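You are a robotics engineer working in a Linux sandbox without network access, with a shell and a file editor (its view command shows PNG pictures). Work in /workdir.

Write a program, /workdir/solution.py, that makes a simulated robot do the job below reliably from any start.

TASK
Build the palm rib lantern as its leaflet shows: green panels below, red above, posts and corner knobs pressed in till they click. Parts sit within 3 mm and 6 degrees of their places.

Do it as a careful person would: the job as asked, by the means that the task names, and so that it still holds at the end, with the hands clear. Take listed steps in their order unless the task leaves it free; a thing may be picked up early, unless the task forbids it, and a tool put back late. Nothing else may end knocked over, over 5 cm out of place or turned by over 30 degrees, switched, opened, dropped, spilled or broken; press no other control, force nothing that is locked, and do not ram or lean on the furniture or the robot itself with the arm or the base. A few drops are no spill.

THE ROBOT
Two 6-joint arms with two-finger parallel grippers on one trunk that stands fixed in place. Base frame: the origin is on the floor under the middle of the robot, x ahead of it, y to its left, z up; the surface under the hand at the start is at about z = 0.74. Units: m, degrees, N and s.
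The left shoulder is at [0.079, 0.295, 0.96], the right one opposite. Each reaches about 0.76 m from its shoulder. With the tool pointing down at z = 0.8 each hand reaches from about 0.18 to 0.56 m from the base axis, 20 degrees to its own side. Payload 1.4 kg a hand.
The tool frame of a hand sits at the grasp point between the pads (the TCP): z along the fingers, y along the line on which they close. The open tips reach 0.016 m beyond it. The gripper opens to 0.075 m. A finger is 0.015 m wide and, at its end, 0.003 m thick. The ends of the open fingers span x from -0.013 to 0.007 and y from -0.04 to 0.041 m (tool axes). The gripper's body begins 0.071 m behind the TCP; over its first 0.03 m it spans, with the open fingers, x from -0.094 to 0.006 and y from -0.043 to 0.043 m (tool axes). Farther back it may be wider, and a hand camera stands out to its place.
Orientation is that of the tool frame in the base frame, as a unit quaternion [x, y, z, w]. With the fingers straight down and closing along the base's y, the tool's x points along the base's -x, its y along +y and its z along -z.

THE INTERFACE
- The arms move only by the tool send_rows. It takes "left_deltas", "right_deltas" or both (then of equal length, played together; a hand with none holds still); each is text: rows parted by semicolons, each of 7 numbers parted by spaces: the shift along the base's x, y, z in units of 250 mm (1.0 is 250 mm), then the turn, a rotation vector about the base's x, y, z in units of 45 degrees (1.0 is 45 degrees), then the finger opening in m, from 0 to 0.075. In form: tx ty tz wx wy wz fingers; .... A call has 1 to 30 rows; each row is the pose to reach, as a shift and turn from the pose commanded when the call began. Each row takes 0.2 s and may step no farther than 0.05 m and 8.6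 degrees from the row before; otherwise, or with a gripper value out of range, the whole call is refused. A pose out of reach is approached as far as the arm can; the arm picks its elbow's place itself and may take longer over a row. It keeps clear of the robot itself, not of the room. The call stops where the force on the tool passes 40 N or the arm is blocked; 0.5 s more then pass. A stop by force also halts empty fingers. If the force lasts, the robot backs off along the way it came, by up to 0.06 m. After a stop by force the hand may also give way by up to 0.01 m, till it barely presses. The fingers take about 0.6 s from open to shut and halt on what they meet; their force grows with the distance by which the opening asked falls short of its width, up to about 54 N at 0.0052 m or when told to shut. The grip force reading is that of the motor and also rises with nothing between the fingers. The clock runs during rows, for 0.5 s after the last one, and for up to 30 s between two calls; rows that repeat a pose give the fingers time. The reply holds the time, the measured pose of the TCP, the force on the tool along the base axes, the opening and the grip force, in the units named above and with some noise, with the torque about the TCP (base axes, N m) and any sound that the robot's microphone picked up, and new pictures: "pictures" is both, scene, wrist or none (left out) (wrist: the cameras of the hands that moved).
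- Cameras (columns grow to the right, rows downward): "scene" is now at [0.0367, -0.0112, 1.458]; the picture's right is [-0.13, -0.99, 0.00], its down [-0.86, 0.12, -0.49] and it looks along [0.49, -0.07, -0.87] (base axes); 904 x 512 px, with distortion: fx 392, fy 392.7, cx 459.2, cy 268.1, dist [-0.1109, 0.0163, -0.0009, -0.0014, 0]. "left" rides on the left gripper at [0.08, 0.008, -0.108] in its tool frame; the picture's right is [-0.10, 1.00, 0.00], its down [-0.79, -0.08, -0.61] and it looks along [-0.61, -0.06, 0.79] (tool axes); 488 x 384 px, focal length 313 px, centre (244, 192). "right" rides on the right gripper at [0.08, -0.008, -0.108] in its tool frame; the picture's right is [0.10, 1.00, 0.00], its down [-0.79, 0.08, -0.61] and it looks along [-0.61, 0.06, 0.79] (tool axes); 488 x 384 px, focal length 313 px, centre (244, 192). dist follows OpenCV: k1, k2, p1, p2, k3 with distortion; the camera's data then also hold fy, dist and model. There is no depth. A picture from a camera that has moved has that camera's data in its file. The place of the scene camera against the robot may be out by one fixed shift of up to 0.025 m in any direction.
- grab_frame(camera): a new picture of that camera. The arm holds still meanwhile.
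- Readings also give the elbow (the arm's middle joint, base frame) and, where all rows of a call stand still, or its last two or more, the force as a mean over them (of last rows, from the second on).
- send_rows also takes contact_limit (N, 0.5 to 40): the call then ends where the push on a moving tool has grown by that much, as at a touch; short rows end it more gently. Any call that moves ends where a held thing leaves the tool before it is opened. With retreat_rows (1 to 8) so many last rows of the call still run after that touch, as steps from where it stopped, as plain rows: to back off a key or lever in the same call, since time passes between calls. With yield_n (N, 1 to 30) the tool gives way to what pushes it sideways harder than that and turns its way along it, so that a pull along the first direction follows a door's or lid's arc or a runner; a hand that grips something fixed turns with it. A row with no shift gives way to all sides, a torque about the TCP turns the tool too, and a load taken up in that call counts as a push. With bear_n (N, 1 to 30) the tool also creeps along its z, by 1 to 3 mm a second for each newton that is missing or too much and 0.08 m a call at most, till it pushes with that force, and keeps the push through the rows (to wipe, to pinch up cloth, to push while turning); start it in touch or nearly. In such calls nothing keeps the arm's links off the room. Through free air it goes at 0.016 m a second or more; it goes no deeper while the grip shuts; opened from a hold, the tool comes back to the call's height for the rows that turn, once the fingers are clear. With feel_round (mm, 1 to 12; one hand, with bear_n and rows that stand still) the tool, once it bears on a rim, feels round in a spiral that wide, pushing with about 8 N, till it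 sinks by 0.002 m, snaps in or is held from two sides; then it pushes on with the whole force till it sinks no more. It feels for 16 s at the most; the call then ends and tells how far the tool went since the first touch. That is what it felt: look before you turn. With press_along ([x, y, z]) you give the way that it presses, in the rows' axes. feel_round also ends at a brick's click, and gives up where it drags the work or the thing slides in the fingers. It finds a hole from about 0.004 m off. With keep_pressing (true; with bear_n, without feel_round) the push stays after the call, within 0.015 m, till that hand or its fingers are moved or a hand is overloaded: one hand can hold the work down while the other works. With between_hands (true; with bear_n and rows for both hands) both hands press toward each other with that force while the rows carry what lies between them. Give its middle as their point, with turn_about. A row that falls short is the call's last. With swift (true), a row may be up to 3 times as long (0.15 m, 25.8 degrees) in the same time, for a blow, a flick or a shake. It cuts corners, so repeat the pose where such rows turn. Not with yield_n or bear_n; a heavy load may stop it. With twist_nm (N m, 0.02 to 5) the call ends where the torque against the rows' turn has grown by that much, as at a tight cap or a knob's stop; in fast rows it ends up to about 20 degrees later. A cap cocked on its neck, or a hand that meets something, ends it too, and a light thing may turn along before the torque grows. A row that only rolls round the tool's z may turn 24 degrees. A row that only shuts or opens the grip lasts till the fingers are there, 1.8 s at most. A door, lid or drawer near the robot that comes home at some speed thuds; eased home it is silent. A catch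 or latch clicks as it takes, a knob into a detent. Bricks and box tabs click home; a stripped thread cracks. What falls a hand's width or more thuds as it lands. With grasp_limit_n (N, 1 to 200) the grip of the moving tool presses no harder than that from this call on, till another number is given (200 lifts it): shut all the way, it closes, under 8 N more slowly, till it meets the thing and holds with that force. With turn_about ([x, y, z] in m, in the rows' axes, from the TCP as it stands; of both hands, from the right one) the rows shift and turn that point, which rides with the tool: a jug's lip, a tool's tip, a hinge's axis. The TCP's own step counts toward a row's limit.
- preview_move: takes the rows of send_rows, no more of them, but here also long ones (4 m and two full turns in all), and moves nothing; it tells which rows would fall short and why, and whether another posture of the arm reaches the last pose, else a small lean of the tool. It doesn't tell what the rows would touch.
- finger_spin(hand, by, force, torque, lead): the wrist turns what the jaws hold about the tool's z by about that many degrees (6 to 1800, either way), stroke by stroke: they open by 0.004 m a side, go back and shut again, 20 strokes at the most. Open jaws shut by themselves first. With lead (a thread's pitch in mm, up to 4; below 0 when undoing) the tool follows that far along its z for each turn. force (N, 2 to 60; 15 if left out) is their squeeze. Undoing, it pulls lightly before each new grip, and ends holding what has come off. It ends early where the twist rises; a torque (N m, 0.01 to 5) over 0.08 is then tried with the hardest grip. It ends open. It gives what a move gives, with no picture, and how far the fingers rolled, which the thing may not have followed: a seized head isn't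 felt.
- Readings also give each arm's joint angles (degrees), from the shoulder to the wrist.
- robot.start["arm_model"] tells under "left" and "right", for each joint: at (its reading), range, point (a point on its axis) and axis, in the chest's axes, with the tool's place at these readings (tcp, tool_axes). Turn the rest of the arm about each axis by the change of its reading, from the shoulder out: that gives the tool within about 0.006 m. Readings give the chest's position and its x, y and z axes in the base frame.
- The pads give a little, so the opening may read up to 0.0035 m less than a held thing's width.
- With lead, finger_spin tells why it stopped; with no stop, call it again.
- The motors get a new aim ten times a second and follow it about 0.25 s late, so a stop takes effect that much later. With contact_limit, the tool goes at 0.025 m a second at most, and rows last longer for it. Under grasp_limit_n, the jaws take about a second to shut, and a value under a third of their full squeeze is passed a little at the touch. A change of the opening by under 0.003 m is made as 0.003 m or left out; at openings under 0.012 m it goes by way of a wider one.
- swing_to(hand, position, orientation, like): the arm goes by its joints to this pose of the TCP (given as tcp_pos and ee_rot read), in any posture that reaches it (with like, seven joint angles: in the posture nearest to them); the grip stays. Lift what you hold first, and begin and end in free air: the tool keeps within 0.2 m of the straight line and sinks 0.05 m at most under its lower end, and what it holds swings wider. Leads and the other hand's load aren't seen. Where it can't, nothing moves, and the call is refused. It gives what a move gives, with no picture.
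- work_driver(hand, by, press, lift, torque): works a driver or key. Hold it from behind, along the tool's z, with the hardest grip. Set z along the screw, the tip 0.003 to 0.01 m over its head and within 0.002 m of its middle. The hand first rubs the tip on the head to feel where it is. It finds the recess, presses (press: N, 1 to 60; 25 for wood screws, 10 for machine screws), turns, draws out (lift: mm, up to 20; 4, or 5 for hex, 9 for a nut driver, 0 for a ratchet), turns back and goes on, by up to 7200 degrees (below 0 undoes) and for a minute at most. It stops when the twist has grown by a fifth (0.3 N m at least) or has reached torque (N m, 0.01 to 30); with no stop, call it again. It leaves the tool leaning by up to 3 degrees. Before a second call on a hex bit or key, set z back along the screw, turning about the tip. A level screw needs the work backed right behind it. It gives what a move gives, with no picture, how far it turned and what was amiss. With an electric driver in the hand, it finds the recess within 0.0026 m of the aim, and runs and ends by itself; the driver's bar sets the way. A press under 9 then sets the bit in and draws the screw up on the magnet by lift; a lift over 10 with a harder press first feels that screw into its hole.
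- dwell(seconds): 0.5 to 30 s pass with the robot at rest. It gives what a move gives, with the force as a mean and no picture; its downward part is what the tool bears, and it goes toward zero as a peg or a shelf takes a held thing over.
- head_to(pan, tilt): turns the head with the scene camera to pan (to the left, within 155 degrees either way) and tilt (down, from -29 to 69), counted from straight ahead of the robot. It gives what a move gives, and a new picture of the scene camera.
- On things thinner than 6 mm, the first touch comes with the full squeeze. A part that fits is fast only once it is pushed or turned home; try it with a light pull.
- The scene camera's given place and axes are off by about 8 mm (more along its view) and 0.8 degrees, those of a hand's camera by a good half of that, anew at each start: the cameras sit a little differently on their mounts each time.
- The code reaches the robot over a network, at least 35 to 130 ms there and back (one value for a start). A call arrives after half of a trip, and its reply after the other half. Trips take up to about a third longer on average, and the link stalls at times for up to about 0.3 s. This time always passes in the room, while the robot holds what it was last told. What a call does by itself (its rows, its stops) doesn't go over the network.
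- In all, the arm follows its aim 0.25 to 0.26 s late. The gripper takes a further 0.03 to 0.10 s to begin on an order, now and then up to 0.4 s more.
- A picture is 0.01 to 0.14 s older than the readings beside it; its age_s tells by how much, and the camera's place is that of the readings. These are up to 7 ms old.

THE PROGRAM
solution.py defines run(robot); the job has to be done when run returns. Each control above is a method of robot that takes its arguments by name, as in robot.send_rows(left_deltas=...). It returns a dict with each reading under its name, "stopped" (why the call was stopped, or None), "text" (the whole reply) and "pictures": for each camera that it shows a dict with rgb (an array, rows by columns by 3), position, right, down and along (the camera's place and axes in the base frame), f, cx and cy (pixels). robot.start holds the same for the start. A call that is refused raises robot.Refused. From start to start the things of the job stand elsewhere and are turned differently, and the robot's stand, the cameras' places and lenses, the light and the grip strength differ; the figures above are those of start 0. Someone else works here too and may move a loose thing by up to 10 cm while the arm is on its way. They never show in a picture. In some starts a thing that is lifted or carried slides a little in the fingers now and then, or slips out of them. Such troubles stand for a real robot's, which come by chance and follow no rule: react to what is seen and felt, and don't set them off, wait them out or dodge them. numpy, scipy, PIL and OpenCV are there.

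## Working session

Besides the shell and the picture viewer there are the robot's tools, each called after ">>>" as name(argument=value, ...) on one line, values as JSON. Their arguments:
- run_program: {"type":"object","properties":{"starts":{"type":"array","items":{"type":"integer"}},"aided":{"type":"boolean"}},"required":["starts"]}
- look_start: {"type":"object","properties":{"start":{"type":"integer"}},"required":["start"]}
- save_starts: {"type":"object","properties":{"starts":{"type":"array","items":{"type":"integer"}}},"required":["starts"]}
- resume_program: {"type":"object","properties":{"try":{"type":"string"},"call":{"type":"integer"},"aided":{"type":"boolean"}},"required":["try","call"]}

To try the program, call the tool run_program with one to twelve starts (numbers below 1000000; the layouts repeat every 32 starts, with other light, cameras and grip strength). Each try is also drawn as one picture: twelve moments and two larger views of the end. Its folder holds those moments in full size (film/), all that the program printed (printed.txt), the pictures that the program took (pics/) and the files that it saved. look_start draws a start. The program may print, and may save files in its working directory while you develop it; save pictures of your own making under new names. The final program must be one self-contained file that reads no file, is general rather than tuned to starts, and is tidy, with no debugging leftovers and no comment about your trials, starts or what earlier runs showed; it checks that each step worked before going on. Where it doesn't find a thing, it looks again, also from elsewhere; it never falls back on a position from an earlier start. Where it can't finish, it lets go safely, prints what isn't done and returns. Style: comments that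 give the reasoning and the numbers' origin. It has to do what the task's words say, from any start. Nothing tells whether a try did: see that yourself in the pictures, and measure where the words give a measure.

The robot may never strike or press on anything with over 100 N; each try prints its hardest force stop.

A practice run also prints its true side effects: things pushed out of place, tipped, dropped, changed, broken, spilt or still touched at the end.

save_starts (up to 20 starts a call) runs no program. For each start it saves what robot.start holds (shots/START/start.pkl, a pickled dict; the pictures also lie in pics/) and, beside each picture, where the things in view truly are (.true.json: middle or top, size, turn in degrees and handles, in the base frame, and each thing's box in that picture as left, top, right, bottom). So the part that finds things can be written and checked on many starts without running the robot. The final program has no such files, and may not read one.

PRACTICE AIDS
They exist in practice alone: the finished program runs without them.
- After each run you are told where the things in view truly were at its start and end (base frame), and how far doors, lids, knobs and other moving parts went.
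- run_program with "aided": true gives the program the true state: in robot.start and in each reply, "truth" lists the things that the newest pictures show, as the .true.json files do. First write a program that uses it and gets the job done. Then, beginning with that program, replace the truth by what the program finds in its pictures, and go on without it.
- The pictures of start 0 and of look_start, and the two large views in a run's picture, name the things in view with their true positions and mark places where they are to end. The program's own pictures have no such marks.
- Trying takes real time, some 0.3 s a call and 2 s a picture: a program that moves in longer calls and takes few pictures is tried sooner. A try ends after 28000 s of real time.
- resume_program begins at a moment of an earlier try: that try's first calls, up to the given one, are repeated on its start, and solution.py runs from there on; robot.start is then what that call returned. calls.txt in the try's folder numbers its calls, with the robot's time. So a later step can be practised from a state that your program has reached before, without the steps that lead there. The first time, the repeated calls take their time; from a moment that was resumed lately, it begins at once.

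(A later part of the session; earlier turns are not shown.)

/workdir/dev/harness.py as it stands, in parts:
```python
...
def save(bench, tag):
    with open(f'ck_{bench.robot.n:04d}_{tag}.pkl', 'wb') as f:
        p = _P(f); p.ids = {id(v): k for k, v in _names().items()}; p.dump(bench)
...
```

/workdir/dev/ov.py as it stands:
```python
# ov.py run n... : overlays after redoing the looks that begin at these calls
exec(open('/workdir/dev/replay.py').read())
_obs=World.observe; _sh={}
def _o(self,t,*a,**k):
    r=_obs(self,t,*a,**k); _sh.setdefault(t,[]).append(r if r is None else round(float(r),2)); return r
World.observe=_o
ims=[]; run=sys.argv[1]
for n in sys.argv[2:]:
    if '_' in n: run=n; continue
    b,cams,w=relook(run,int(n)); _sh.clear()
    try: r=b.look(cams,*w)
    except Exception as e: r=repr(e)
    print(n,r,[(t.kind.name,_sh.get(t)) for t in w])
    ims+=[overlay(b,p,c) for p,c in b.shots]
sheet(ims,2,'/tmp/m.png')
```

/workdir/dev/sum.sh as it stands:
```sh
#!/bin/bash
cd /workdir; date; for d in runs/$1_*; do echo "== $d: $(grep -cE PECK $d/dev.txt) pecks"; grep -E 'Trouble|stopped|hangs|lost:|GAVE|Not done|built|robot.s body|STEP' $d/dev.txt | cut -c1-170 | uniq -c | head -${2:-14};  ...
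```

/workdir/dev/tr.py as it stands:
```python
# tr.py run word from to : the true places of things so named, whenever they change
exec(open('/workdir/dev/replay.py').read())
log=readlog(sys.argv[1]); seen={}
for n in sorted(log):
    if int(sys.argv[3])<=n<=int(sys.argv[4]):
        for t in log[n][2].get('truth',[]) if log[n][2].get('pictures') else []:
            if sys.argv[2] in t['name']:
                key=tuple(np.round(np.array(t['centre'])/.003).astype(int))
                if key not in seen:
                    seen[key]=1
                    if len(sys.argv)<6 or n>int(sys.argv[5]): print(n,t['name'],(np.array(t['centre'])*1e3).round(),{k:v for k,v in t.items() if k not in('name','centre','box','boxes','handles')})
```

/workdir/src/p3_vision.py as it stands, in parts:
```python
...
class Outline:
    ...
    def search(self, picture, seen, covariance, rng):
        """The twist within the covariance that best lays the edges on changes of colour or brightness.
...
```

```bash
cd /workdir && export OMP_NUM_THREADS=1 OPENBLAS_NUM_THREADS=1 && dev/sum.sh 048 40 | grep -v FORCED; cat > dev/touch.py <<'E'
import re,glob,sys
for f in sorted(glob.glob('runs/%s_*/dev.txt'%sys.argv[1])):
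    out=[];on=False
    for l in open(f):
        if l.startswith('== #'): kind=re.search(r'cpu=\d+ (.*?) (left|right) cost',l)[1]; on=False
        if 'BIAS' in l: out.append('| %s %.0f:'%(kind,float(l.split()[1])*1e3)); on=True
        if on and 'lower #' in l: out.append(re.search(r'-> \[(.*?)\]',l)[1].split()[2])
        if on and 'look #' in l: on=False
    print(f,*out)
E
python3 dev/touch.py 048; tail -42 runs/048_start16/dev.txt | cut -c1-200
```

```text
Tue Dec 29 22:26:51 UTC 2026
== runs/048_start102: 3 pecks
      1 The lantern is built.
== runs/048_start16: 3 pecks
      1 Trouble: the knob is not where it was.
      1   lost: ['knob']
      5 Trouble: no knob can be reached.
      1 GAVE UP no headway with the knob
      1 Not done: 1 x knob not put in; 1 x roof not put in.
== runs/048_start26: 28 pecks
      1 Trouble: the knob is not where it was.
      1    #828 send_rows {'stopped': 'stopped in row 11 (right hand): the held thing left the tool; the commanded pose is now the measured one'}
      1 Trouble: the fingers stand 8 mm apart, so do not hold the top frame.
      2 The knob hangs 13 mm over its seat.
      1 The knob hangs 14 mm over its seat.
      1 The knob hangs 15 mm over its seat.
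      1 Trouble: the knob does not go into its seat.
      1 The lantern is built.
== runs/048_start80: 2 pecks
      1 Trouble: the cup is not where it was.
      1 The lantern is built.
runs/048_start102/dev.txt | cup -7: -3.09 -7.48 -7.67 | candle 0: -1.37 -1.65 | knob 7: 5.97 5.39 | cup 7: 5.5 5.3 | candle -14: -2.93 -9.88 -13.52 -13.93 | top frame -14: -11.57 -14.33 -14.75 | knob 7: 6.57 5.69 | roof 7: 6.74 6.25
runs/048_start16/dev.txt | candle -7: -2.39 -7.25 -7.37 | knob 0: 0.23 -0.14 | knob 7: 6.56 6.22 | cup 7: 4.14 3.57 | cup -14: -5.6 -12.28 -14.32 | candle -14: -1.75 -8.73 -13.58 -13.88 | top frame 7: 7.04 6.42 | knob 7: 7.36 6.44 | knob -14: 1.86
runs/048_start26/dev.txt | knob -7: -2.97 -6.62 -7.25 | knob 0: 0.35 -0.28 | cup 7: 6.41 6.23 | candle 7: 6.05 5.9 | top frame -14: 3.98 3.07 | knob -14: -5.25 -13.63 -14.09 | knob 7: 7.98 | knob 7: -0.15 -0.22
runs/048_start80/dev.txt | candle -7: -2.33 -7.25 -7.37 | knob 0: -0.67 -1. | knob 7: 8.24 7.86 | cup 7: 5.86 5.07 | cup -14: -8.51 -12.88 -13.18 | candle -14: -2.53 -8.73 -13.27 -13.59 | knob 7: 7.77 7.7 | knob 7: 4.98
     lower #929 to 8.0 push 0.0 circle 0 -> [ 1.35 -0.67 13.9  -0.42 -0.74 -0.09] F [1.1, -0.7, 1.8] op 19.6 gf 56.2
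     lower #930 to 8.0 push 0.0 PECK [1.43 0.82] -> [ 3.02  0.16 13.77 -0.16 -0.55  0.08] F [0.5, -0.6, 3.1] op 19.6 gf 56.4
     lower #931 to 8.0 push 0.0 PECK [-1.43  0.82] -> [-0.98  0.14  8.23 -0.04 -0.23 -0.14] F [-0.2, -0.3, 0.3] op 19.6 gf 56.0
     lower #932 to 0.0 push 0.0 circle 0 -> [-0.7  -0.43  1.49  0.14 -0.05 -0.24] F [-4.8, 3.6, -1.0] op 19.6 gf 55.5
     lower #933 to 0.0 push 2.5 circle 0 -> [-0.79 -0.21  1.29  0.09 -0.03  0.1 ] F [1.5, -0.6, 3.6] op 19.6 gf 56.3
   #935 send_rows {'heard': 'snap'}
   done, off seat [0. 0. 0. 0. 0. 0.]
== #941 t=2699 real=2549 wait=2391 cpu=146 knob left cost 2.8 pitch 35 drop 0 from 666,143 to 309,-53
  look #943 left | knob [1.0] [-0.6 -0.5  0.1 -0.1 -0.   0.1]
  look #945 left | knob [1.0] [-0.4 -0.3  0.1 -0.1  0.   0. ]
  look #947 left | knob [1.0] [-0.3 -0.3  0.1 -0.  -0.   0. ]
  look #953 left right | knob [0.7, 1.0, 0.55, 1.0, 0.67, 1.0, 0.67, 1.0, 0.21, 1.0, 0.3, 0.08, 0.31, 0.09, 0.44, 0.38] [ 0.8 -0.1  0.2  0.1  0.3 -0. ] | base [None, 0.97] [-0.1  0.1 -0.2  0.1 -0.  -0
  look #957 left right | knob [0.83, 0.94, 0.82, 0.94, 0.85, 0.94, 0.75, 0.94, 0.32, 1.0, None, 0.17, None, 0.32, None, 0.39] [ 0.5 -0.1 -0.2  0.1 -0.2  0. ] | base [None, 0.97] [-0.1 -0.6  0.1 -0.1 -
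     lower #961 to 8.0 push 0.0 circle 0 -> [ 0.03 -0.94  7.59  0.09 -0.1  -0.24] F [-0.2, -1.0, 0.4] op 19.8 gf 56.1
     lower #962 to 0.0 push 0.0 circle 0 -> [ 1.09  0.11  0.9   0.19 -0.07 -0.21] F [-0.4, 1.2, -0.4] op 19.8 gf 56.3
     lower #963 to 0.0 push 2.5 circle 0 -> [ 0.05 -0.32  0.48  0.12  0.06 -0.08] F [-1.2, 1.5, 1.8] op 19.8 gf 55.5
   #965 send_rows {'heard': 'snap'}
   done, off seat [0. 0. 0. 0. 0. 0.]
== #971 t=2784 real=2642 wait=2480 cpu=151 knob right cost 16.1 pitch 55 drop 3 from 775,-270 to 540,-319
  look #973 right | knob [0.93] [-0.6  0.1 -0.9 -0.1  0.2 -0. ]
  look #975 right | knob [1.0] [-0.7 -0.7 -0.5 -0.1  0.1 -0. ]
  look #977 right | knob [0.97] [ 0.3 -1.4 -0.4 -0.1  0.  -0.1]
  look #985 right | knob [0.58, 0.91, 0.65, 0.72, 0.67, 0.13, 0.0, 0.0, 0.42, 0.83, 0.68, 0.64, 0.67, 0.17, 0.0, 0.0] [0.6 2.9 2.3 4.3 5.6 0.6]
   BIAS -0.014
     lower #989 to 3.0 push 0.0 circle 0 -> [-1.13 -0.83  1.86  0.03  0.36 -0.07] F [0.3, -0.1, -1.1] op 19.6 gf 55.9
  look #993 right | knob [0.0, 0.42, 0.0, 0.38] False
Trouble: the knob is not where it was.
  lost: ['knob']
  look #1001 right
  look #1003 right
  look #1005 right | knob [1.0] [ 0.2  0.7 -0.3  0.8 -0.   0. ]
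Trouble: no knob can be reached.
  look #1009 right | knob [1.0] [ 0.1  0.   0.2  0.  -0.1  0. ]
Trouble: no knob can be reached.
  look #1013 right | knob [1.0] [ 0.1 -0.2  0.5 -0.4  0.   0. ]
Trouble: no knob can be reached.
  look #1017 right | knob [1.0] [ 0.1  0.5 -0.4 -0.1  0.   0.1]
Trouble: no knob can be reached.
  look #1021 right | knob [0.99] [-0.   0.2 -0.3  0.7  0.1  0. ]
Trouble: no knob can be reached.
GAVE UP no headway with the knob
Not done: 1 x knob not put in; 1 x roof not put in.
```

```bash
cd /workdir && export OMP_NUM_THREADS=1 OPENBLAS_NUM_THREADS=1 && python3 dev/tr.py 048_start16 knob 984 1022 | cut -c1-170; python3 dev/tr.py 048_start16 rack 1000 1022 | cut -c1-170; grep -v "PECK" runs/048_start26/dev.txt | grep -A32 "^== .*knob" | tail -75 | grep -v "lower #" | cut -c1-170; rm -f /tmp/m.png; python3 dev/ov.py 048_start16 985 1005 | cut -c1-100; python3 -c "
from PIL import Image
im=Image.open('/tmp/m.png'); im.resize((im.width*2//3,im.height*2//3)).save('/tmp/m.png')"
```

```text
985 corner knob [419.  63. 908.] {'size': [0.021, 0.021, 0.025], 'yaw': -100.0, 'tilt': 0, 'foot_top_z': [0.896, 0.921]}
985 corner knob [303. -53. 908.] {'size': [0.021, 0.021, 0.025], 'yaw': 21.0, 'tilt': 0, 'foot_top_z': [0.896, 0.921]}
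985 corner knob [419. -53. 908.] {'size': [0.021, 0.021, 0.025], 'yaw': -83.0, 'tilt': 0, 'foot_top_z': [0.896, 0.921]}
   done, off seat [0. 0. 0. 0. 0. 0.]
== #966 t=2829 real=2748 wait=2581 cpu=155 knob right cost 0.1 pitch 10 drop 0 from 387,-386 to 290,-5
  look #968 right | knob [0.5, 0.53] [-0.1  0.2  0.   0.1  0.   0. ]
  look #970 right | knob [0.43, 0.44] [-0.   0.1 -0.   0.   0.  -0. ]
  look #972 right | knob [0.41, 0.42] [ 0.1 -0.  -0.   0.  -0.  -0.2]
  look #977 right left | knob [0.45, 0.69, 0.82, 0.83, 0.68, 0.7, 0.56, 0.55, 0.26, 0.56, 0.19, 0.53, 0.01, 0.1, 0.46, None, 0.38, 0.71, 0.85, 0.64, 0.72, 0.59, 0.58, 0.6
  look #984 right left | knob [0.88, 0.71, 0.92, 0.57, 0.89, 0.6, 0.67, 0.56, 0.44, 0.68, 0.42, 0.06, None, None, None, None] [ 0.2 -0.2  0.3 -0.2 -0.5 -0.1] | base [0.91
The knob hangs 13 mm over its seat.
  look #995 right left | knob [0.88, 0.49, 0.77, 0.21, 0.65, 0.4, 0.46, 0.71, 0.37, 0.52, 0.1, 0.41, 0.12, 0.13, 0.0, 0.1] [ 0.4  1.3  0.5 -0.2 -0.1 -0.1] | base [0.93, 1
  look #998 right left | knob [0.85, 0.42, 0.76, 0.19, 0.75, 0.72, 0.5, 0.53, 0.46, 0.09, 0.18, None, None, None, None, None, 0.82, 0.41, 0.88, 0.42, 0.75, 0.78, 0.46, 0.
The knob hangs 13 mm over its seat.
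  look #1013 right left | knob [0.76, 0.68, 0.75, 0.42, 0.65, 0.47, 0.46, 0.88, 0.32, 0.85, 0.03, 0.45, 0.06, 0.09, 0.09, 0.12] [-0.1  0.4  0.6  0.9 -0.1  0.2] | base [0.
  look #1016 right left | knob [0.77, 0.37, 0.79, 0.4, 0.81, 0.36, 0.49, 0.61, 0.4, 0.13, 0.41, None, None, None, None, None] [ 0.3  1.1  1.5 -0.2  0.  -0. ] | base [0.89
The knob hangs 14 mm over its seat.
  look #1028 right left | knob [0.82, 0.1, 0.81, 0.5, 0.75, 0.51, 0.62, 0.36, 0.49, 0.63, 0.11, 0.79, 0.12, 0.06, 0.0, 0.11] [ 0.1  0.3  0.9 -0.5  0.1  0. ] | base [0.96,
  look #1031 right left | knob [0.82, 0.31, 0.76, 0.36, 0.76, 0.29, 0.45, 0.59, 0.4, 0.61, 0.36, None, None, None, 0.61, 0.57] [-0.1 -0.2  0.1 -0.4  0.1 -0. ] | base [0.9
The knob hangs 15 mm over its seat.
Trouble: the knob does not go into its seat.
== #1043 t=3077 real=3170 wait=2994 cpu=164 knob right cost 0.2 pitch 7 drop 3 from 290,-5 to 340,-379
  look #1045 right | knob [0.74, 0.96, 0.87, 0.95, 0.8, 0.95, 0.85, 0.37, 0.73, 0.95, 0.95, 0.89, 0.9, 0.81, 0.78, 0.55] [-2.7 -4.2 -1.1 -4.6  5.   0.8]
   BIAS 0.007
  look #1053 right | knob [0.78, 0.82] [2.4 3.1 0.  0.1 0.1 0.2]
   done, off seat [ 1.53 -0.95  0.02 -0.    0.    0.18]
  look #1057 right
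== #1057 t=3103 real=3197 wait=3019 cpu=167 knob right cost 0.1 pitch 10 drop 0 from 456,-397 to 289,-5
  look #1059 right | knob [1.0] [-0.1 -0.2  0.1 -0.  -0.  -0.1]
  look #1061 right | knob [1.0] [ 0.1 -0.   0.  -0.   0.1  0.2]
  look #1063 right | knob [1.0] [-0.2  0.2 -0.1  0.   0.1  0. ]
  look #1069 right left | knob [0.98, 0.64, 0.98, 0.52, 0.98, 0.6, 0.87, 0.6, 0.94, 0.61, 0.15, 0.46, 0.16, 0.02, 0.24, None] [ 0.1  0.2 -0.5 -0.7  0.9  0. ] | base [0.84
  look #1072 right left | knob [0.93, 0.79, 0.89, 0.73, 0.89, 0.74, 0.93, 0.71, 0.43, 0.65, 0.25, 0.03, 0.35, None, 0.18, None] [-0.  -0.1  0.1 -0.6  0.5  0. ] | base [0.
   #1081 send_rows {'heard': 'snap'}
   done, off seat [0. 0. 0. 0. 0. 0.]
== #1087 t=3192 real=3302 wait=3118 cpu=173 knob right cost 7.0 pitch 90 drop 0 from 346,-383 to 392,-379
  look #1089 right | knob [1.0] [-0.1 -0.1 -1.5 -0.8  0.  -0.1]
  look #1091 right | knob [1.0] [ 0.  -0.3  0.1 -0.4 -0.  -0.1]
  look #1093 right | knob [0.97] [ 0.1  0.  -0.1  0.  -0.   0. ]
  look #1097 right | knob [0.93] [ 0.3 -0.2 -0.3 -0.1  0.1 -0.1]
   BIAS 0.007
  look #1104 right | knob [1.0] [ 0.  -0.1  0.5 -2.2 -0.  -0. ]
   done, off seat [-0.01  1.48  0.68 -2.31 -0.   -0.  ]
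== #1106 t=3228 real=3331 wait=3145 cpu=175 knob right cost 11.0 pitch 42 drop 6 from 391,-381 to 287,110
  look #1108 right | knob [0.94] [-0.4  0.2 -1.2  0.8  0.1 -0.1]
  look #1110 right | knob [0.73, 0.76] [-0.2 -0.   0.1  0.8  0.  -0.1]
  look #1112 right | knob [0.62, 0.62] [ 0.1  0.1  0.5  0.4 -0.1 -0.1]
  look #1122 right left | knob [0.77, 0.87, 0.79, 0.85, 0.83, 0.86, 0.87, 0.84, 0.36, 0.87, 0.53, 0.16, 0.32, None, 0.45, None] [ 0.3 -0.1 -2.7 -0.1  0.4 -0. ] | base [No
  look #1126 right left | knob [0.6, 0.72, 0.63, 0.78, 0.73, 0.7, 0.52, None, 0.07, None, 0.12, None, None, None, None, None] [ 0.2 -0.  -0.1  0.  -0.6 -0. ] | base [None
   #1134 send_rows {'heard': 'snap'}
   done, off seat [0. 0. 0. 0. 0. 0.]
== #1142 t=3348 real=3437 wait=3248 cpu=178 roof left cost 0.3 pitch 15 drop 0 from 306,-129 to 347,53
  look #1145 left | roof [0.96] [-0.8 -0.1  0.5 -0.  -0.  -0.1]
  look #1147 left | roof [0.93] [ 0.6  0.8  0.4 -0.  -0.1  0.2]
  look #1149 left | roof [0.94] [-0.3 -0.3 -0.2  0.1  0.1  0. ]
  look #1155 left right | roof [0.94, 0.79, 0.94, 0.79, 0.91, 0.79, 0.93, 0.79, 0.92, 0.79, 0.08, 0.38, 0.1, 0.35, 0.08, 0.34] [ 0.1  0.1  0.3  0.2 -0.1  0.1] | base [Non
Trouble: FORCED roof.
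== #1158 t=3396 real=3470 wait=3277 cpu=182 roof left cost 0.2 pitch 15 drop 0 from 343,54 to 346,53
  look #1161 left right | roof [0.95, 0.78, 0.93, 0.8, 0.94, 0.81, 0.92, 0.8, 0.92, 0.84, 0.11, 0.33, 0.1, 0.35, 0.12, 0.33] [-0.  -0.   0.1 -0.1  0.   0. ] | base [None,
  look #1164 left right | roof [0.9, 0.93, 0.9, 0.93, 0.88, 0.94, 0.88, 0.94, 0.9, 0.92, 0.3, 0.37, 0.0, 0.32, 0.04, 0.03] [-0.  -0.  -0.1 -0.  -0.  -0. ] | base [None, N
  look #1176 left right | base [None, None] None | roof [0.94, 0.96] [ 0.5 -0.   0.5 -0.1 -0.1 -0.1]
   done, off seat [ 0.21  0.15  0.26 -0.11 -0.02 -0.08]
ALL DONE
The lantern is built.
985 [True, True] [('knob', [0.58, 0.91, 0.65, 0.72, 0.67, 0.13, 0.0, 0.0, 0.42, 0.83, 0.68, 0.64, 0.
1005 [True] [('knob', [1.0])]
```

View /tmp/m.png

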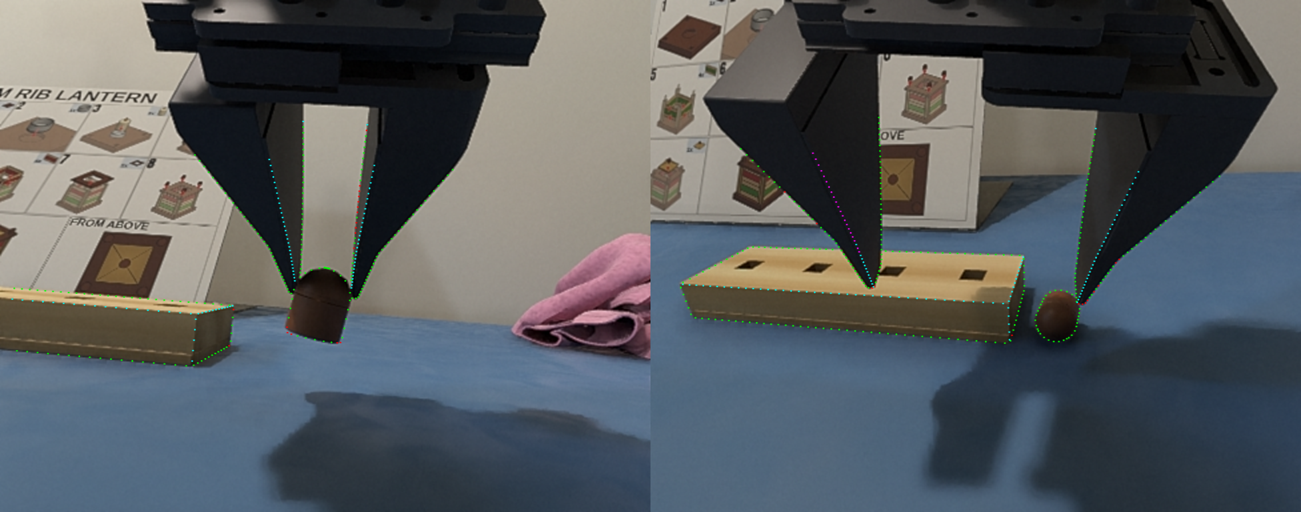

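```bash
cd /workdir && ls && cat dev/mk.sh && wc src/*.py && ls runs | tail -20
```

```text
__pycache__
dev
pics
runs
shots
solution.py
src
start0
#!/bin/bash
# mk.sh [dev tail files]: without arguments builds the final program
cd /workdir; cat src/p*.py > solution.py
if [ $# -gt 0 ]; then cat dev/dbg.py dev/harness.py "$@" >> solution.py; fi
python3 -m py_compile solution.py
   182    969   7129 src/p1_geometry.py
   274   2003  14969 src/p2_parts.py
   286   2094  16300 src/p3_vision.py
   299   1644  14439 src/p4_world.py
   286   1775  15138 src/p5_motion.py
   340   2396  19366 src/p6_bench.py
   221   1678  12349 src/p7_plans.py
   337   2011  17072 src/p8_skills.py
   366   2122  18385 src/p9_job.py
  2591  16692 135147 total
044_start107
044_start108
044_start109
044_start110
044_start111
045_start100
045_start101
045_start103
045_start106
046_start101
047_start101
047_start102
047_start105
047_start109
047_start80
047_start89
048_start102
048_start16
048_start26
048_start80
```

```bash
cd /workdir && cat src/p1*.py src/p2*.py
```

```text
"""Builds the palm rib lantern with two arms.

The arms' readings are off by degrees, while the parts fit to about a millimetre.  So the program
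keeps a model of the kit and of the robot's own errors in one Kalman filter, and corrects both by
fitting the model's edges to every picture.  Grips and paths are searched against that model.
Each part is looked at before it is taken, in the hand, over its seat and after it is let go.

Poses are 4x4 matrices in the base frame; lengths are in metres and angles in degrees.
"""
import functools
import itertools
import re
from types import SimpleNamespace

import cv2
import numpy as np
from scipy.spatial import ConvexHull
from scipy.spatial.transform import Rotation

MM = 0.001
X, Y, Z = np.eye(3)
TABLE = 0.74


class Trouble(Exception):
    """A step did not work; the message says what was seen or felt."""


# ------------------------------------------------------------------------------------ geometry

def shift(x=0.0, y=0.0, z=0.0):
    x, y, z = np.broadcast_arrays(x, y, z)
    pose = np.tile(np.eye(4), x.shape + (1, 1))
    pose[..., :3, 3] = np.stack([x, y, z], -1)
    return pose


def turn(axis, degrees):
    """Pose(s) turned about the coordinate axis 'x', 'y' or 'z'."""
    k = "xyz".index(axis)
    i, j = (k + 1) % 3, (k + 2) % 3
    angle = np.radians(degrees)
    pose = np.zeros(np.shape(angle) + (4, 4))
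    pose[..., k, k] = pose[..., 3, 3] = 1
    pose[..., i, i] = pose[..., j, j] = np.cos(angle)
    pose[..., j, i] = np.sin(angle)
    pose[..., i, j] = -np.sin(angle)
    return pose


def inverse(pose):
    back = np.zeros_like(pose)
    back[..., :3, :3] = np.swapaxes(pose[..., :3, :3], -1, -2)
    back[..., :3, 3:] = -back[..., :3, :3] @ pose[..., :3, 3:]
    back[..., 3, 3] = 1
    return back


def carry(pose, points):
    """Points (n, 3) taken into the frame in which the pose(s) are given."""
    return points @ np.swapaxes(pose[..., :3, :3], -1, -2) + pose[..., None, :3, 3]


def nudge(twist):
    """Pose(s) from a shift (m) and a rotation vector (rad)."""
    twist = np.asarray(twist, float)
    pose = shift(*np.moveaxis(twist[..., :3], -1, 0))
    pose[..., :3, :3] = Rotation.from_rotvec(twist[..., 3:]).as_matrix()
    return pose


def twist_of(pose):
    return np.concatenate([pose[..., :3, 3], Rotation.from_matrix(pose[..., :3, :3]).as_rotvec()], -1)


def adjoint(pose):
    """Takes a small twist from a pose's own axes into the axes in which the pose is given."""
    out = np.zeros((6, 6))
    out[:3, :3] = out[3:, 3:] = pose[:3, :3]
    out[:3, 3:] = np.cross(pose[:3, 3], pose[:3, :3].T).T
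    return out


def spread(metres, degrees):
    """Six standard deviations of a pose; each half is one number or three."""
    return np.r_[np.ones(3) * metres, np.ones(3) * np.radians(degrees)]


def length(vectors):
    return np.sqrt(np.einsum("...i,...i", vectors, vectors))


def unit(vectors):
    return vectors / np.maximum(length(vectors), 1e-12)[..., None]


def yaw_of(pose):
    return np.degrees(np.arctan2(pose[..., 1, 0], pose[..., 0, 0]))


def tilt_of(pose):
    return np.degrees(np.arccos(np.clip(pose[..., 2, 2], -1, 1)))


def pointing(yaw, pitch):
    """The tool's axes with the fingers down, then swung forward by pitch towards the heading yaw.

    The camera trails behind the fingers, and a larger pitch both lowers it and adds reach.
    """
    return turn("z", yaw) @ turn("y", 180 - np.asarray(pitch, float))


# ---------------------------------------------------------------------------------- kinematics
# Link lengths and joint ranges are those of robot.start["arm_model"]; the arms mirror each other.

SIDES = {"left": 1, "right": -1}
SHOULDER = np.array([0.06, 0.3, 0.96])
SHOULDER_OFFSET, UPPER_ARM, FOREARM, WRIST_LINK = 0.02, 0.264, np.array([-0.06, 0, 0.245]), 0.074
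WRIST_TO_TCP = np.array([0.044, 0, 0.1662])
STRAIGHT_ELBOW = np.degrees(np.arctan2(-FOREARM[0], FOREARM[2]))
# The elbow's range is cut 10 degrees short of straight, where the arm loses control of its reach.
JOINT_RANGE = np.array([[-148, 173], [-88, 118], [STRAIGHT_ELBOW + 10, 175], [-88, 88], [2, 178], [-118, 118]])


def link_poses(sign, joints):
    """Poses of the six links, each at its joint, and of the tool; joints may be (..., 6)."""
    q = np.moveaxis(np.asarray(joints, float), -1, 0)
    steps = [shift(*SHOULDER * [1, sign, 1]) @ turn("z", -sign * q[0]),
             shift(x=SHOULDER_OFFSET) @ turn("y", q[1]),
             shift(z=UPPER_ARM) @ turn("y", q[2]),
             shift(*FOREARM) @ turn("y", q[3]),
             shift(z=WRIST_LINK) @ turn("x", -sign * (q[4] - 90)),
             turn("z", -sign * q[5]),
             shift(*WRIST_TO_TCP)]
    return list(itertools.accumulate(steps, np.matmul))


def tool_pose(sign, joints):
    return link_poses(sign, joints)[-1]


def joint_twists(sign, joints):
    """(6, 6): column i is the tool's twist about the base origin for one radian of joint i."""
    links = link_poses(sign, joints)[:6]
    own_axes = [-sign * Z, Y, Y, Y, -sign * X, -sign * Z]
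    axes = np.array([link[:3, :3] @ axis for link, axis in zip(links, own_axes)])
    return np.c_[np.cross([link[:3, 3] for link in links], axes), axes].T


def joints_for(sign, pose):
    """Elbow-up joint angles for the tool pose(s); NaN where the arm is too short."""
    wrist = pose[..., :3, 3] - pose[..., :3, :3] @ WRIST_TO_TCP - SHOULDER * [1, sign, 1]
    heading = np.degrees(np.arctan2(wrist[..., 1], wrist[..., 0]))
    in_plane = turn("z", -heading) @ pose
    pitch = np.degrees(np.arctan2(in_plane[..., 0, 2], in_plane[..., 2, 2])) % 360
    lean = np.degrees(np.arcsin(np.clip(in_plane[..., 1, 2], -1, 1)))
    roll = yaw_of(turn("x", lean) @ turn("y", -pitch) @ in_plane)
    out = length(wrist[..., :2]) - SHOULDER_OFFSET - WRIST_LINK * np.sin(np.radians(pitch))
    up = wrist[..., 2] - WRIST_LINK * np.cos(np.radians(pitch))
    fore = length(FOREARM)
    cosine = (out ** 2 + up ** 2 - UPPER_ARM ** 2 - fore ** 2) / (2 * UPPER_ARM * fore)
    bend = np.arccos(np.where(np.abs(cosine) <= 1, cosine, np.nan))
    shoulder = np.degrees(np.arctan2(out, up) - np.arctan2(fore * np.sin(bend), UPPER_ARM + fore * np.cos(bend)))
    elbow = np.degrees(bend) + STRAIGHT_ELBOW
    return np.stack([-sign * heading, shoulder, elbow, pitch - shoulder - elbow, 90 + sign * lean, -sign * roll], -1)


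def joint_room(joints):
    """Degrees left to the nearest end of a joint's range."""
    room = np.minimum(joints - JOINT_RANGE[:, 0], JOINT_RANGE[:, 1] - joints).min(-1)
    return np.nan_to_num(room, nan=-90.0)


def gravity_torques(sign, joints):
    """Rough load on each joint (N m).  Only its trend matters: the filter learns the sag per N m."""
    links = link_poses(sign, joints)
    at = [link[:3, 3] for link in links]
    centres = [at[0], (at[1] + at[2]) / 2, (at[2] + at[3]) / 2, (at[3] + at[4]) / 2, at[4],
               carry(links[6], np.array([[-0.04, 0, -0.09]]))[0]]
    weights = np.outer([0, 12, 10, 4.5, 4, 7], -Z)
    carried = np.cumsum(np.c_[weights, np.cross(centres, weights)][::-1], 0)[::-1]
    return (carried * joint_twists(sign, joints).T).sum(1)


# -------------------------------------------------------------------------------------- shapes
# Sizes in this section are in millimetres, measured in close pictures of the kit and the hands.
# A part's origin is the middle of its underside, with z up.

BLUE, BROWN, PALE, GREEN, RED, LIGHT, DARK = range(7)
FAR = 0.06  # gaps wider than this are not measured
CORNERS = np.array([[1, 1], [-1, 1], [-1, -1], [1, -1]])


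class Solid:
    """A convex piece of a thing.  Untraced pieces hide others but give no edges to fit."""

    def __init__(self, corners, colour, traced=True):
        corners = np.asarray(corners, float) * MM
        hull = ConvexHull(corners)
        self.planes, face = np.unique(hull.equations.round(7) + 0.0, axis=0, return_inverse=True)
        self.corners, self.colour, self.traced = corners, colour, traced
        self.centre = (corners.min(0) + corners.max(0)) / 2
        self.radius = length(corners - self.centre).max()
        normals = self.planes[face.ravel(), :3]
        self.edges = [(*corners[np.delete(hull.simplices[i], k)], normals[i], normals[j])
                      for i, around in enumerate(hull.neighbors) for k, j in enumerate(around)
                      if traced and i < j and normals[i] @ normals[j] < 0.9999]

    def contains(self, points):
        return (points @ self.planes[:, :3].T + self.planes[:, 3]).max(1) < 0


def box(*ranges):
    return list(itertools.product(*ranges))


def ring(radius, z, x=0.0, y=0.0, sides=24):
    """A polygon with the area of the circle."""
    angle = (np.arange(sides) + 0.5) * 2 * np.pi / sides
    radius = radius * np.sqrt(2 * np.pi / sides / np.sin(2 * np.pi / sides))
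    return np.c_[x + radius * np.cos(angle), y + radius * np.sin(angle), np.full(sides, z)]


def lathe(*profile, sides=24):
    return np.vstack([ring(radius, z, sides=sides) for radius, z in profile])


def squares(*profile):
    return np.vstack([np.c_[CORNERS * half, np.full(4, z, float)] for half, z in profile])


def block(xs, ys, zs, rounding=0.0):
    """A box to keep clear of, with its upright edges rounded: centre, half sizes and radius."""
    ends = np.array([xs, ys, zs], float)
    return np.r_[ends.mean(1), np.ptp(ends, axis=1) / 2, rounding] * MM


def pillar(radius, zs):
    return block((-radius, radius), (-radius, radius), zs, radius)


def beyond(a, b):
    """The signed distance to a corner, from the signed distances to its two sides."""
    return np.where(np.minimum(a, b) > 0, np.sqrt(a * a + b * b), np.maximum(a, b))


def skin(blocks, spacing):
    """Points spread over the surfaces of the blocks."""
    points = []
    for row in blocks:
        centre, half, rounding = row[:3], row[3:6], row[6]
        grid = np.array(box(*[np.linspace(-h, h, 2 + int(2 * h / spacing)) for h in half]))
        grid = grid[np.isclose(np.abs(grid), half).any(1)]
        core = np.clip(grid[:, :2], rounding - half[:2], half[:2] - rounding)
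        rim = grid[:, :2] - core
        grid[:, :2] = core + unit(rim) * np.minimum(length(rim), rounding)[:, None]
        points.append(grid + centre)
    return np.vstack(points)


class Kind:
    """What a sort of thing looks like (solids, and rims of holes) and what room it takes (blocks).

    turns is the number of turns about z that leave it looking the same; 0 for a round thing.
    """

    def __init__(self, name, solids, blocks=(), rims=(), turns=1, spacing=4.0):
        self.name, self.solids, self.turns, self.colour = name, solids, turns, solids[0].colour
        self.blocks = np.array(blocks).reshape(-1, 7)
        self.radius = max(length(solid.centre) + solid.radius for solid in solids)
        edges = [(*edge, solid) for solid in solids for edge in solid.edges]
        edges += [(a * MM, b * MM, Z, Z, None) for rim in rims for a, b in zip(rim, np.roll(rim, 1, 0))]
        rows = [np.zeros((0, 14))]
        for a, b, one, other, solid in edges:
            count = int(np.ceil(length(b - a) / (spacing * MM)))
            points = a + np.outer((np.arange(count) + 0.5) / count, b - a)
            # Where another piece carries one of the two faces on, the edge is only a seam.
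            for piece, beside in itertools.product(solids, (one - 0.2 * other, other - 0.2 * one)):
                if solid and piece is not solid:
                    past_edge = 0.3 * MM * (beside - 0.8 * (one + other) * (one @ other))
                    points = points[~piece.contains(points + past_edge)]
            crease = solid is None or one @ other < 0.6
            fields = np.r_[(b - a) / count, one, other, (solid or self).colour, crease]
            rows.append(np.c_[points, np.tile(fields, (len(points), 1))])
        rows = np.vstack(rows)
        self.points, self.steps, self.one_face, self.other_face = np.split(rows[:, :12], 4, 1)
        self.colours, self.creases = rows[:, 12].astype(int), rows[:, 13] > 0

    def cloud(self):
        return skin(self.blocks, 9 * MM)

    def bounds(self):
        """The corners of a box round all the blocks."""
        centres, halves = self.blocks[:, :3], self.blocks[:, 3:6]
        return np.array(box(*zip((centres - halves).min(0), (centres + halves).max(0))))

    def gaps(self, pose, points):
        """Distance from each point to the blocks at this pose; negative inside, infinite far away."""
        gaps, near = np.full(len(points), np.inf), np.arange(len(points))
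        for column, corners in zip(points.T, carry(pose, self.bounds).T):
            near = near[np.abs(column[near] - corners.mean()) < np.ptp(corners) / 2 + FAR]
            if not len(near):
                return gaps
        local = carry(inverse(pose), points[near]).T
        least = gaps[near]
        for row in self.blocks:
            x, y, z = np.abs(local - row[:3, None]) - (row[3:6] - [row[6], row[6], 0])[:, None]
            least = np.minimum(least, beyond(beyond(x, y) - row[6], z))
        gaps[near] = least
        return gaps


CLOTH = 0.7  # what stands on the table is seen from this height on
POST_AT, BASE_TOP, RECESS_FLOOR, RECESS_RADIUS = 58, 24, 16, 23.4
TENON, POST_SHOULDER, POST_LENGTH = 15, 137, 160
PANEL_HALF, PANEL_HEIGHT = 53, 60
FRAME_TOP, FRAME_OPENING = 10, 39.7

BASE = Kind("base", [Solid(squares((75, CLOTH), (75, BASE_TOP)), BROWN)], [block((-75, 75), (-75, 75), (0, BASE_TOP))],
            [ring(RECESS_RADIUS, BASE_TOP)] + [squares((6.05, BASE_TOP)) + [*at, 0] for at in CORNERS * POST_AT],
            turns=4, spacing=5)

FRAME_BARS = [((-75, 75), (FRAME_OPENING, 75)), ((-75, 75), (-75, -FRAME_OPENING)),
              ((FRAME_OPENING, 75), (-FRAME_OPENING, FRAME_OPENING)),
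              ((-75, -FRAME_OPENING), (-FRAME_OPENING, FRAME_OPENING))]
FRAME = Kind("top frame", [Solid(box(*bar, (0, FRAME_TOP)), BROWN) for bar in FRAME_BARS],
             [block(*bar, (0, FRAME_TOP)) for bar in FRAME_BARS],
             [ring(4.15, FRAME_TOP, *at, sides=12) for at in CORNERS * POST_AT], turns=4, spacing=5)

# A post is a core with a rib on each corner.  The grooves between the ribs flare at the top.
RIB = np.array(box((3.5, 9), (3.5, 9), (TENON, POST_SHOULDER - 5)) + box((5.7, 9), (5.7, 9), (POST_SHOULDER,)))
POST = Kind("post", [Solid(RIB * [*signs, 1], PALE) for signs in CORNERS]
            + [Solid(squares((4, TENON), (4, POST_SHOULDER)), PALE, traced=False),
               Solid(squares((4.5, 0), (5.8, 2), (5.8, TENON)), PALE),
               Solid(lathe((3.8, POST_SHOULDER), (3.8, POST_LENGTH - 2.5), (1.8, POST_LENGTH), sides=12), PALE)],
            [block((-9, 9), (-9, 9), (TENON, POST_SHOULDER)), block((-6, 6), (-6, 6), (0, TENON)),
             pillar(3.8, (POST_SHOULDER, POST_LENGTH))], turns=4)


def panel_kind(name, colour):
    """Two stiles and two rails round a band of coloured weave; the length is along x."""
    bars = [((45, PANEL_HALF), (0, PANEL_HEIGHT)), ((-PANEL_HALF, -45), (0, PANEL_HEIGHT)),
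            ((-45, 45), (0, 7)), ((-45, 45), (PANEL_HEIGHT - 7, PANEL_HEIGHT))]
    solids = [Solid(box(xs, (-3, 3), zs), PALE) for xs, zs in bars]
    solids.append(Solid(box((-45, 45), (-1.5, 1.5), (17, 43)), colour, traced=False))
    return Kind(name, solids, [block((-PANEL_HALF, PANEL_HALF), (-3, 3), (0, PANEL_HEIGHT))], turns=2)


PANELS = {GREEN: panel_kind("green panel", GREEN), RED: panel_kind("red panel", RED)}

CUP_FLOOR = 4
CUP = Kind("cup", [Solid(lathe((22.3, 20.6), (22.3, 21.6)), LIGHT),
                   Solid(lathe((22, 0), (22, 20.6)), BLUE, traced=False)],  # the bare metal mirrors the table
           [pillar(22.5, (0, 22))], [ring(19.3, 21.6)], turns=0)
CANDLE = Kind("candle", [Solid(lathe((18, 0), (18, 42.2)), LIGHT),
                         Solid(lathe((2.6, 42.2), (3.9, 48), (3.4, 53), (0.7, 61.5), sides=12), PALE)],
              [pillar(18, (0, 43)), pillar(4, (43, 62))], turns=0)
KNOB = Kind("knob", [Solid(lathe((10, 0), (10.3, 16.8), (8.4, 21), (4.4, 24), (1, 25), sides=20), BROWN)],
            [pillar(10.5, (0, 25))], turns=0)
ROOF_PLUG = 8
ROOF = Kind("roof", [Solid(squares((45, ROOF_PLUG), (45, 11.6), (6, 32.6)), PALE),
                     Solid(lathe((10.5, 31), (10.5, 48), (8.5, 50), sides=20), BROWN),
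                     Solid(squares((38, 0), (38, ROOF_PLUG)), PALE, traced=False)],
            [block((-45, 45), (-45, 45), (0, 14)), block((-32, 32), (-32, 32), (14, 22)),
             block((-18, 18), (-18, 18), (22, 30)), pillar(10.5, (30, 50))], turns=4)

# How the parts that can fall over lie at the origin.
LYING = {kind: shift(z=radius * MM) @ turn(axis, 90) @ shift(z=-middle * MM) for kind, radius, axis, middle in
         [(POST, 9, "y", 80), (KNOB, 10.3, "y", 12), (CANDLE, 18, "y", 21), (PANELS[GREEN], 3, "x", 30),
          (PANELS[RED], 3, "x", 30)]}

# The racks, and where the posts and the panels stand in them.
POST_RACK = Kind("post rack", [Solid(box((-30, 30), (-100, 100), (CLOTH, 24)), PALE)],
                 [block((-30, 30), (-100, 100), (0, 24))], turns=2, spacing=5)
POST_SLOTS = [shift(0, y * MM, 9 * MM) for y in (75, 25, -25, -75)]
PANEL_ROWS = (-75, -25, 25, 75)
RACK_PIECES = [((-100, 100), (-125, 125), (CLOTH, 6)),
               *(((x + a, x + b), (-125, 125), (6, 21)) for x in PANEL_ROWS for a, b in ((-12.2, -4.2), (4.2, 12.2)))]
PANEL_RACK = Kind("panel rack", [Solid(box(*piece), PALE) for piece in RACK_PIECES],
                  [block((-100, 100), (-125, 125), (0, 22))], turns=2, spacing=8)
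PANEL_SLOTS = [shift(x * MM, y * MM, 6 * MM) @ turn("z", 90) for x in PANEL_ROWS for y in (-64, 64)]
SLOT_DEPTH = 15 * MM  # in both racks
RACKED = (POST, *PANELS.values())


def obstacle(name, blocks):
    """Something that is only to be kept clear of."""
    return Kind(name, [Solid(box((0, 1), (0, 1), (-9, -8)), LIGHT, traced=False)], blocks)


# The robot's own deck with the head's mast and the arms' feet.  The deck also hides things near it.
TRUNK = [block((-150, 90), (-90, 90), (850, 1600)),
         *(block((5, 115), (y - 55, y + 55), (850, 1020), 55) for y in (-300, 300))]
DECK = obstacle("deck", [block((-300, 169), (-450, 450), (790, 856))] + TRUNK)
DECK_FRONT = Kind("deck", [Solid(box((60, 173), (y, y + 130), (785, 858)), DARK, traced=False)
                           for y in range(-455, 455, 130)])  # in pieces, as the lens bends its long edge
# By preview_move, the robot stops a hand that it reads as 16 mm from these blocks.
KEEP_OUT, KEEP_OUT_GAP = obstacle("deck", [block((-300, 155), (-450, 450), (790, 850))] + TRUNK), 16 * MM
LANTERN = obstacle("lantern", [block((-75, 75), (-75, 75), (0, 181))])  # the room that it will take


def filled(holder, contents):
    """A rack or the base with its contents (kinds and poses) as one thing, to be found by that outline."""
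    pieces = [Solid(carry(pose, solid.corners) / MM, solid.colour, solid.traced)
              for kind, pose in contents for solid in kind.solids]
    return Kind(holder.name, holder.solids + pieces, holder.blocks, turns=holder.turns, spacing=8) if pieces else holder


# A finger is a blade, here the one on the +y side with the hand shut.  Each section gives z, the x
# of the far edge, and the y of the inner and the outer face; the edge next to the camera is straight.
FINGER_EDGE = 6.0
FINGER_SECTIONS = [(13.8, -6.3, 0, 2.8), (-12.8, -29.2, 0.75, 7.5), (-49.4, -62.4, 3.4, 22.8), (-61, -75, 4, 23.5)]
# Only the fingers' last 16 mm close flat on a thing; this is the middle of that patch.
GRIP_POINT = np.array([-1, 0, 8]) * MM


def finger_kind(side):
    cuts = [np.array(box((far, FINGER_EDGE), (inner, outer), (z,))) * [1, side, 1]
            for z, far, inner, outer in FINGER_SECTIONS]
    carriage = np.array(box((-94, 6), (-38, 24), (-70, -60))) * [1, side, 1]
    return Kind("finger", [Solid(np.vstack(cuts[:2]), DARK), Solid(np.vstack(cuts[1:3]), DARK),
                           Solid(np.vstack(cuts[2:]), DARK, traced=False), Solid(carriage, DARK, traced=False)],
                spacing=2)


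FINGERS = {side: finger_kind(side) for side in (1, -1)}


@functools.lru_cache(64)
def hand_balls(sign, opening):
    """Balls (x, y, z, radius) in the tool frame that fill out the hand with its camera."""
    depths, far, inner, outer = np.array(FINGER_SECTIONS)[::-1].T
    finger = [(x, np.interp(z, depths, face), z)
              for z in np.r_[16, 12:-61:-6] for face in (inner, outer)  # the tips touch 16 mm out, as is stated
              for x in np.linspace(np.interp(z, depths, far) - 1, 7, 3 + int(-np.interp(z, depths, far) / 9))]
    finger += box(np.linspace(-94, 6, 11), np.linspace(-38, 24, 7), [-60]) + box([-94, -85, -75], [4, 14, 24], [-52])
    finger = np.array(finger) * MM + Y * opening / 2
    points = np.vstack([finger, finger * [1, -1, 1], skin([block((-94, 6), (-52, 52), (-100, -70))], 0.02)])
    stalk = [(x, 8 * sign * (x + 20) / 100, -125 + 0.17 * (x + 20), 7) for x in range(-20, 70, 10)]
    balls = [(80, 8 * sign, -108, 21), (-44, 0, -115, 33), (-44, 0, -145, 33), (-85, 0, -105, 20)] + stalk
    return np.vstack([np.c_[points, np.zeros(len(points))], np.array(balls) * MM])


def link_balls(sign, joints):
    """Balls (..., n, 4) along the forearm, round the wrist and its motor, and roughly over the hand."""
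    links = link_poses(sign, joints)
    # The forearm is cranked: it steps out from the elbow and only then runs to the wrist.
    local = [(2, np.vstack([np.zeros(3), np.linspace(FOREARM * X, FOREARM, 6)]), 0.048),
             (3, np.array([[0, 0, 0.04], [0, 0, WRIST_LINK], [-0.055, 0, WRIST_LINK]]), 0.042),
             (6, np.array([[-0.044, 0, -0.13], [-0.044, 0.03, -0.07], [-0.044, -0.03, -0.07], [-0.01, 0, -0.02],
                           [0.06, 0, -0.11]]), 0.05)]
    centres = np.concatenate([carry(links[index], points) for index, points, _ in local], -2)
    radii = np.concatenate([np.full(len(points), radius) for _, points, radius in local])
    return np.concatenate([centres, np.broadcast_to(radii[:, None], centres.shape[:-1] + (1,))], -1)
```

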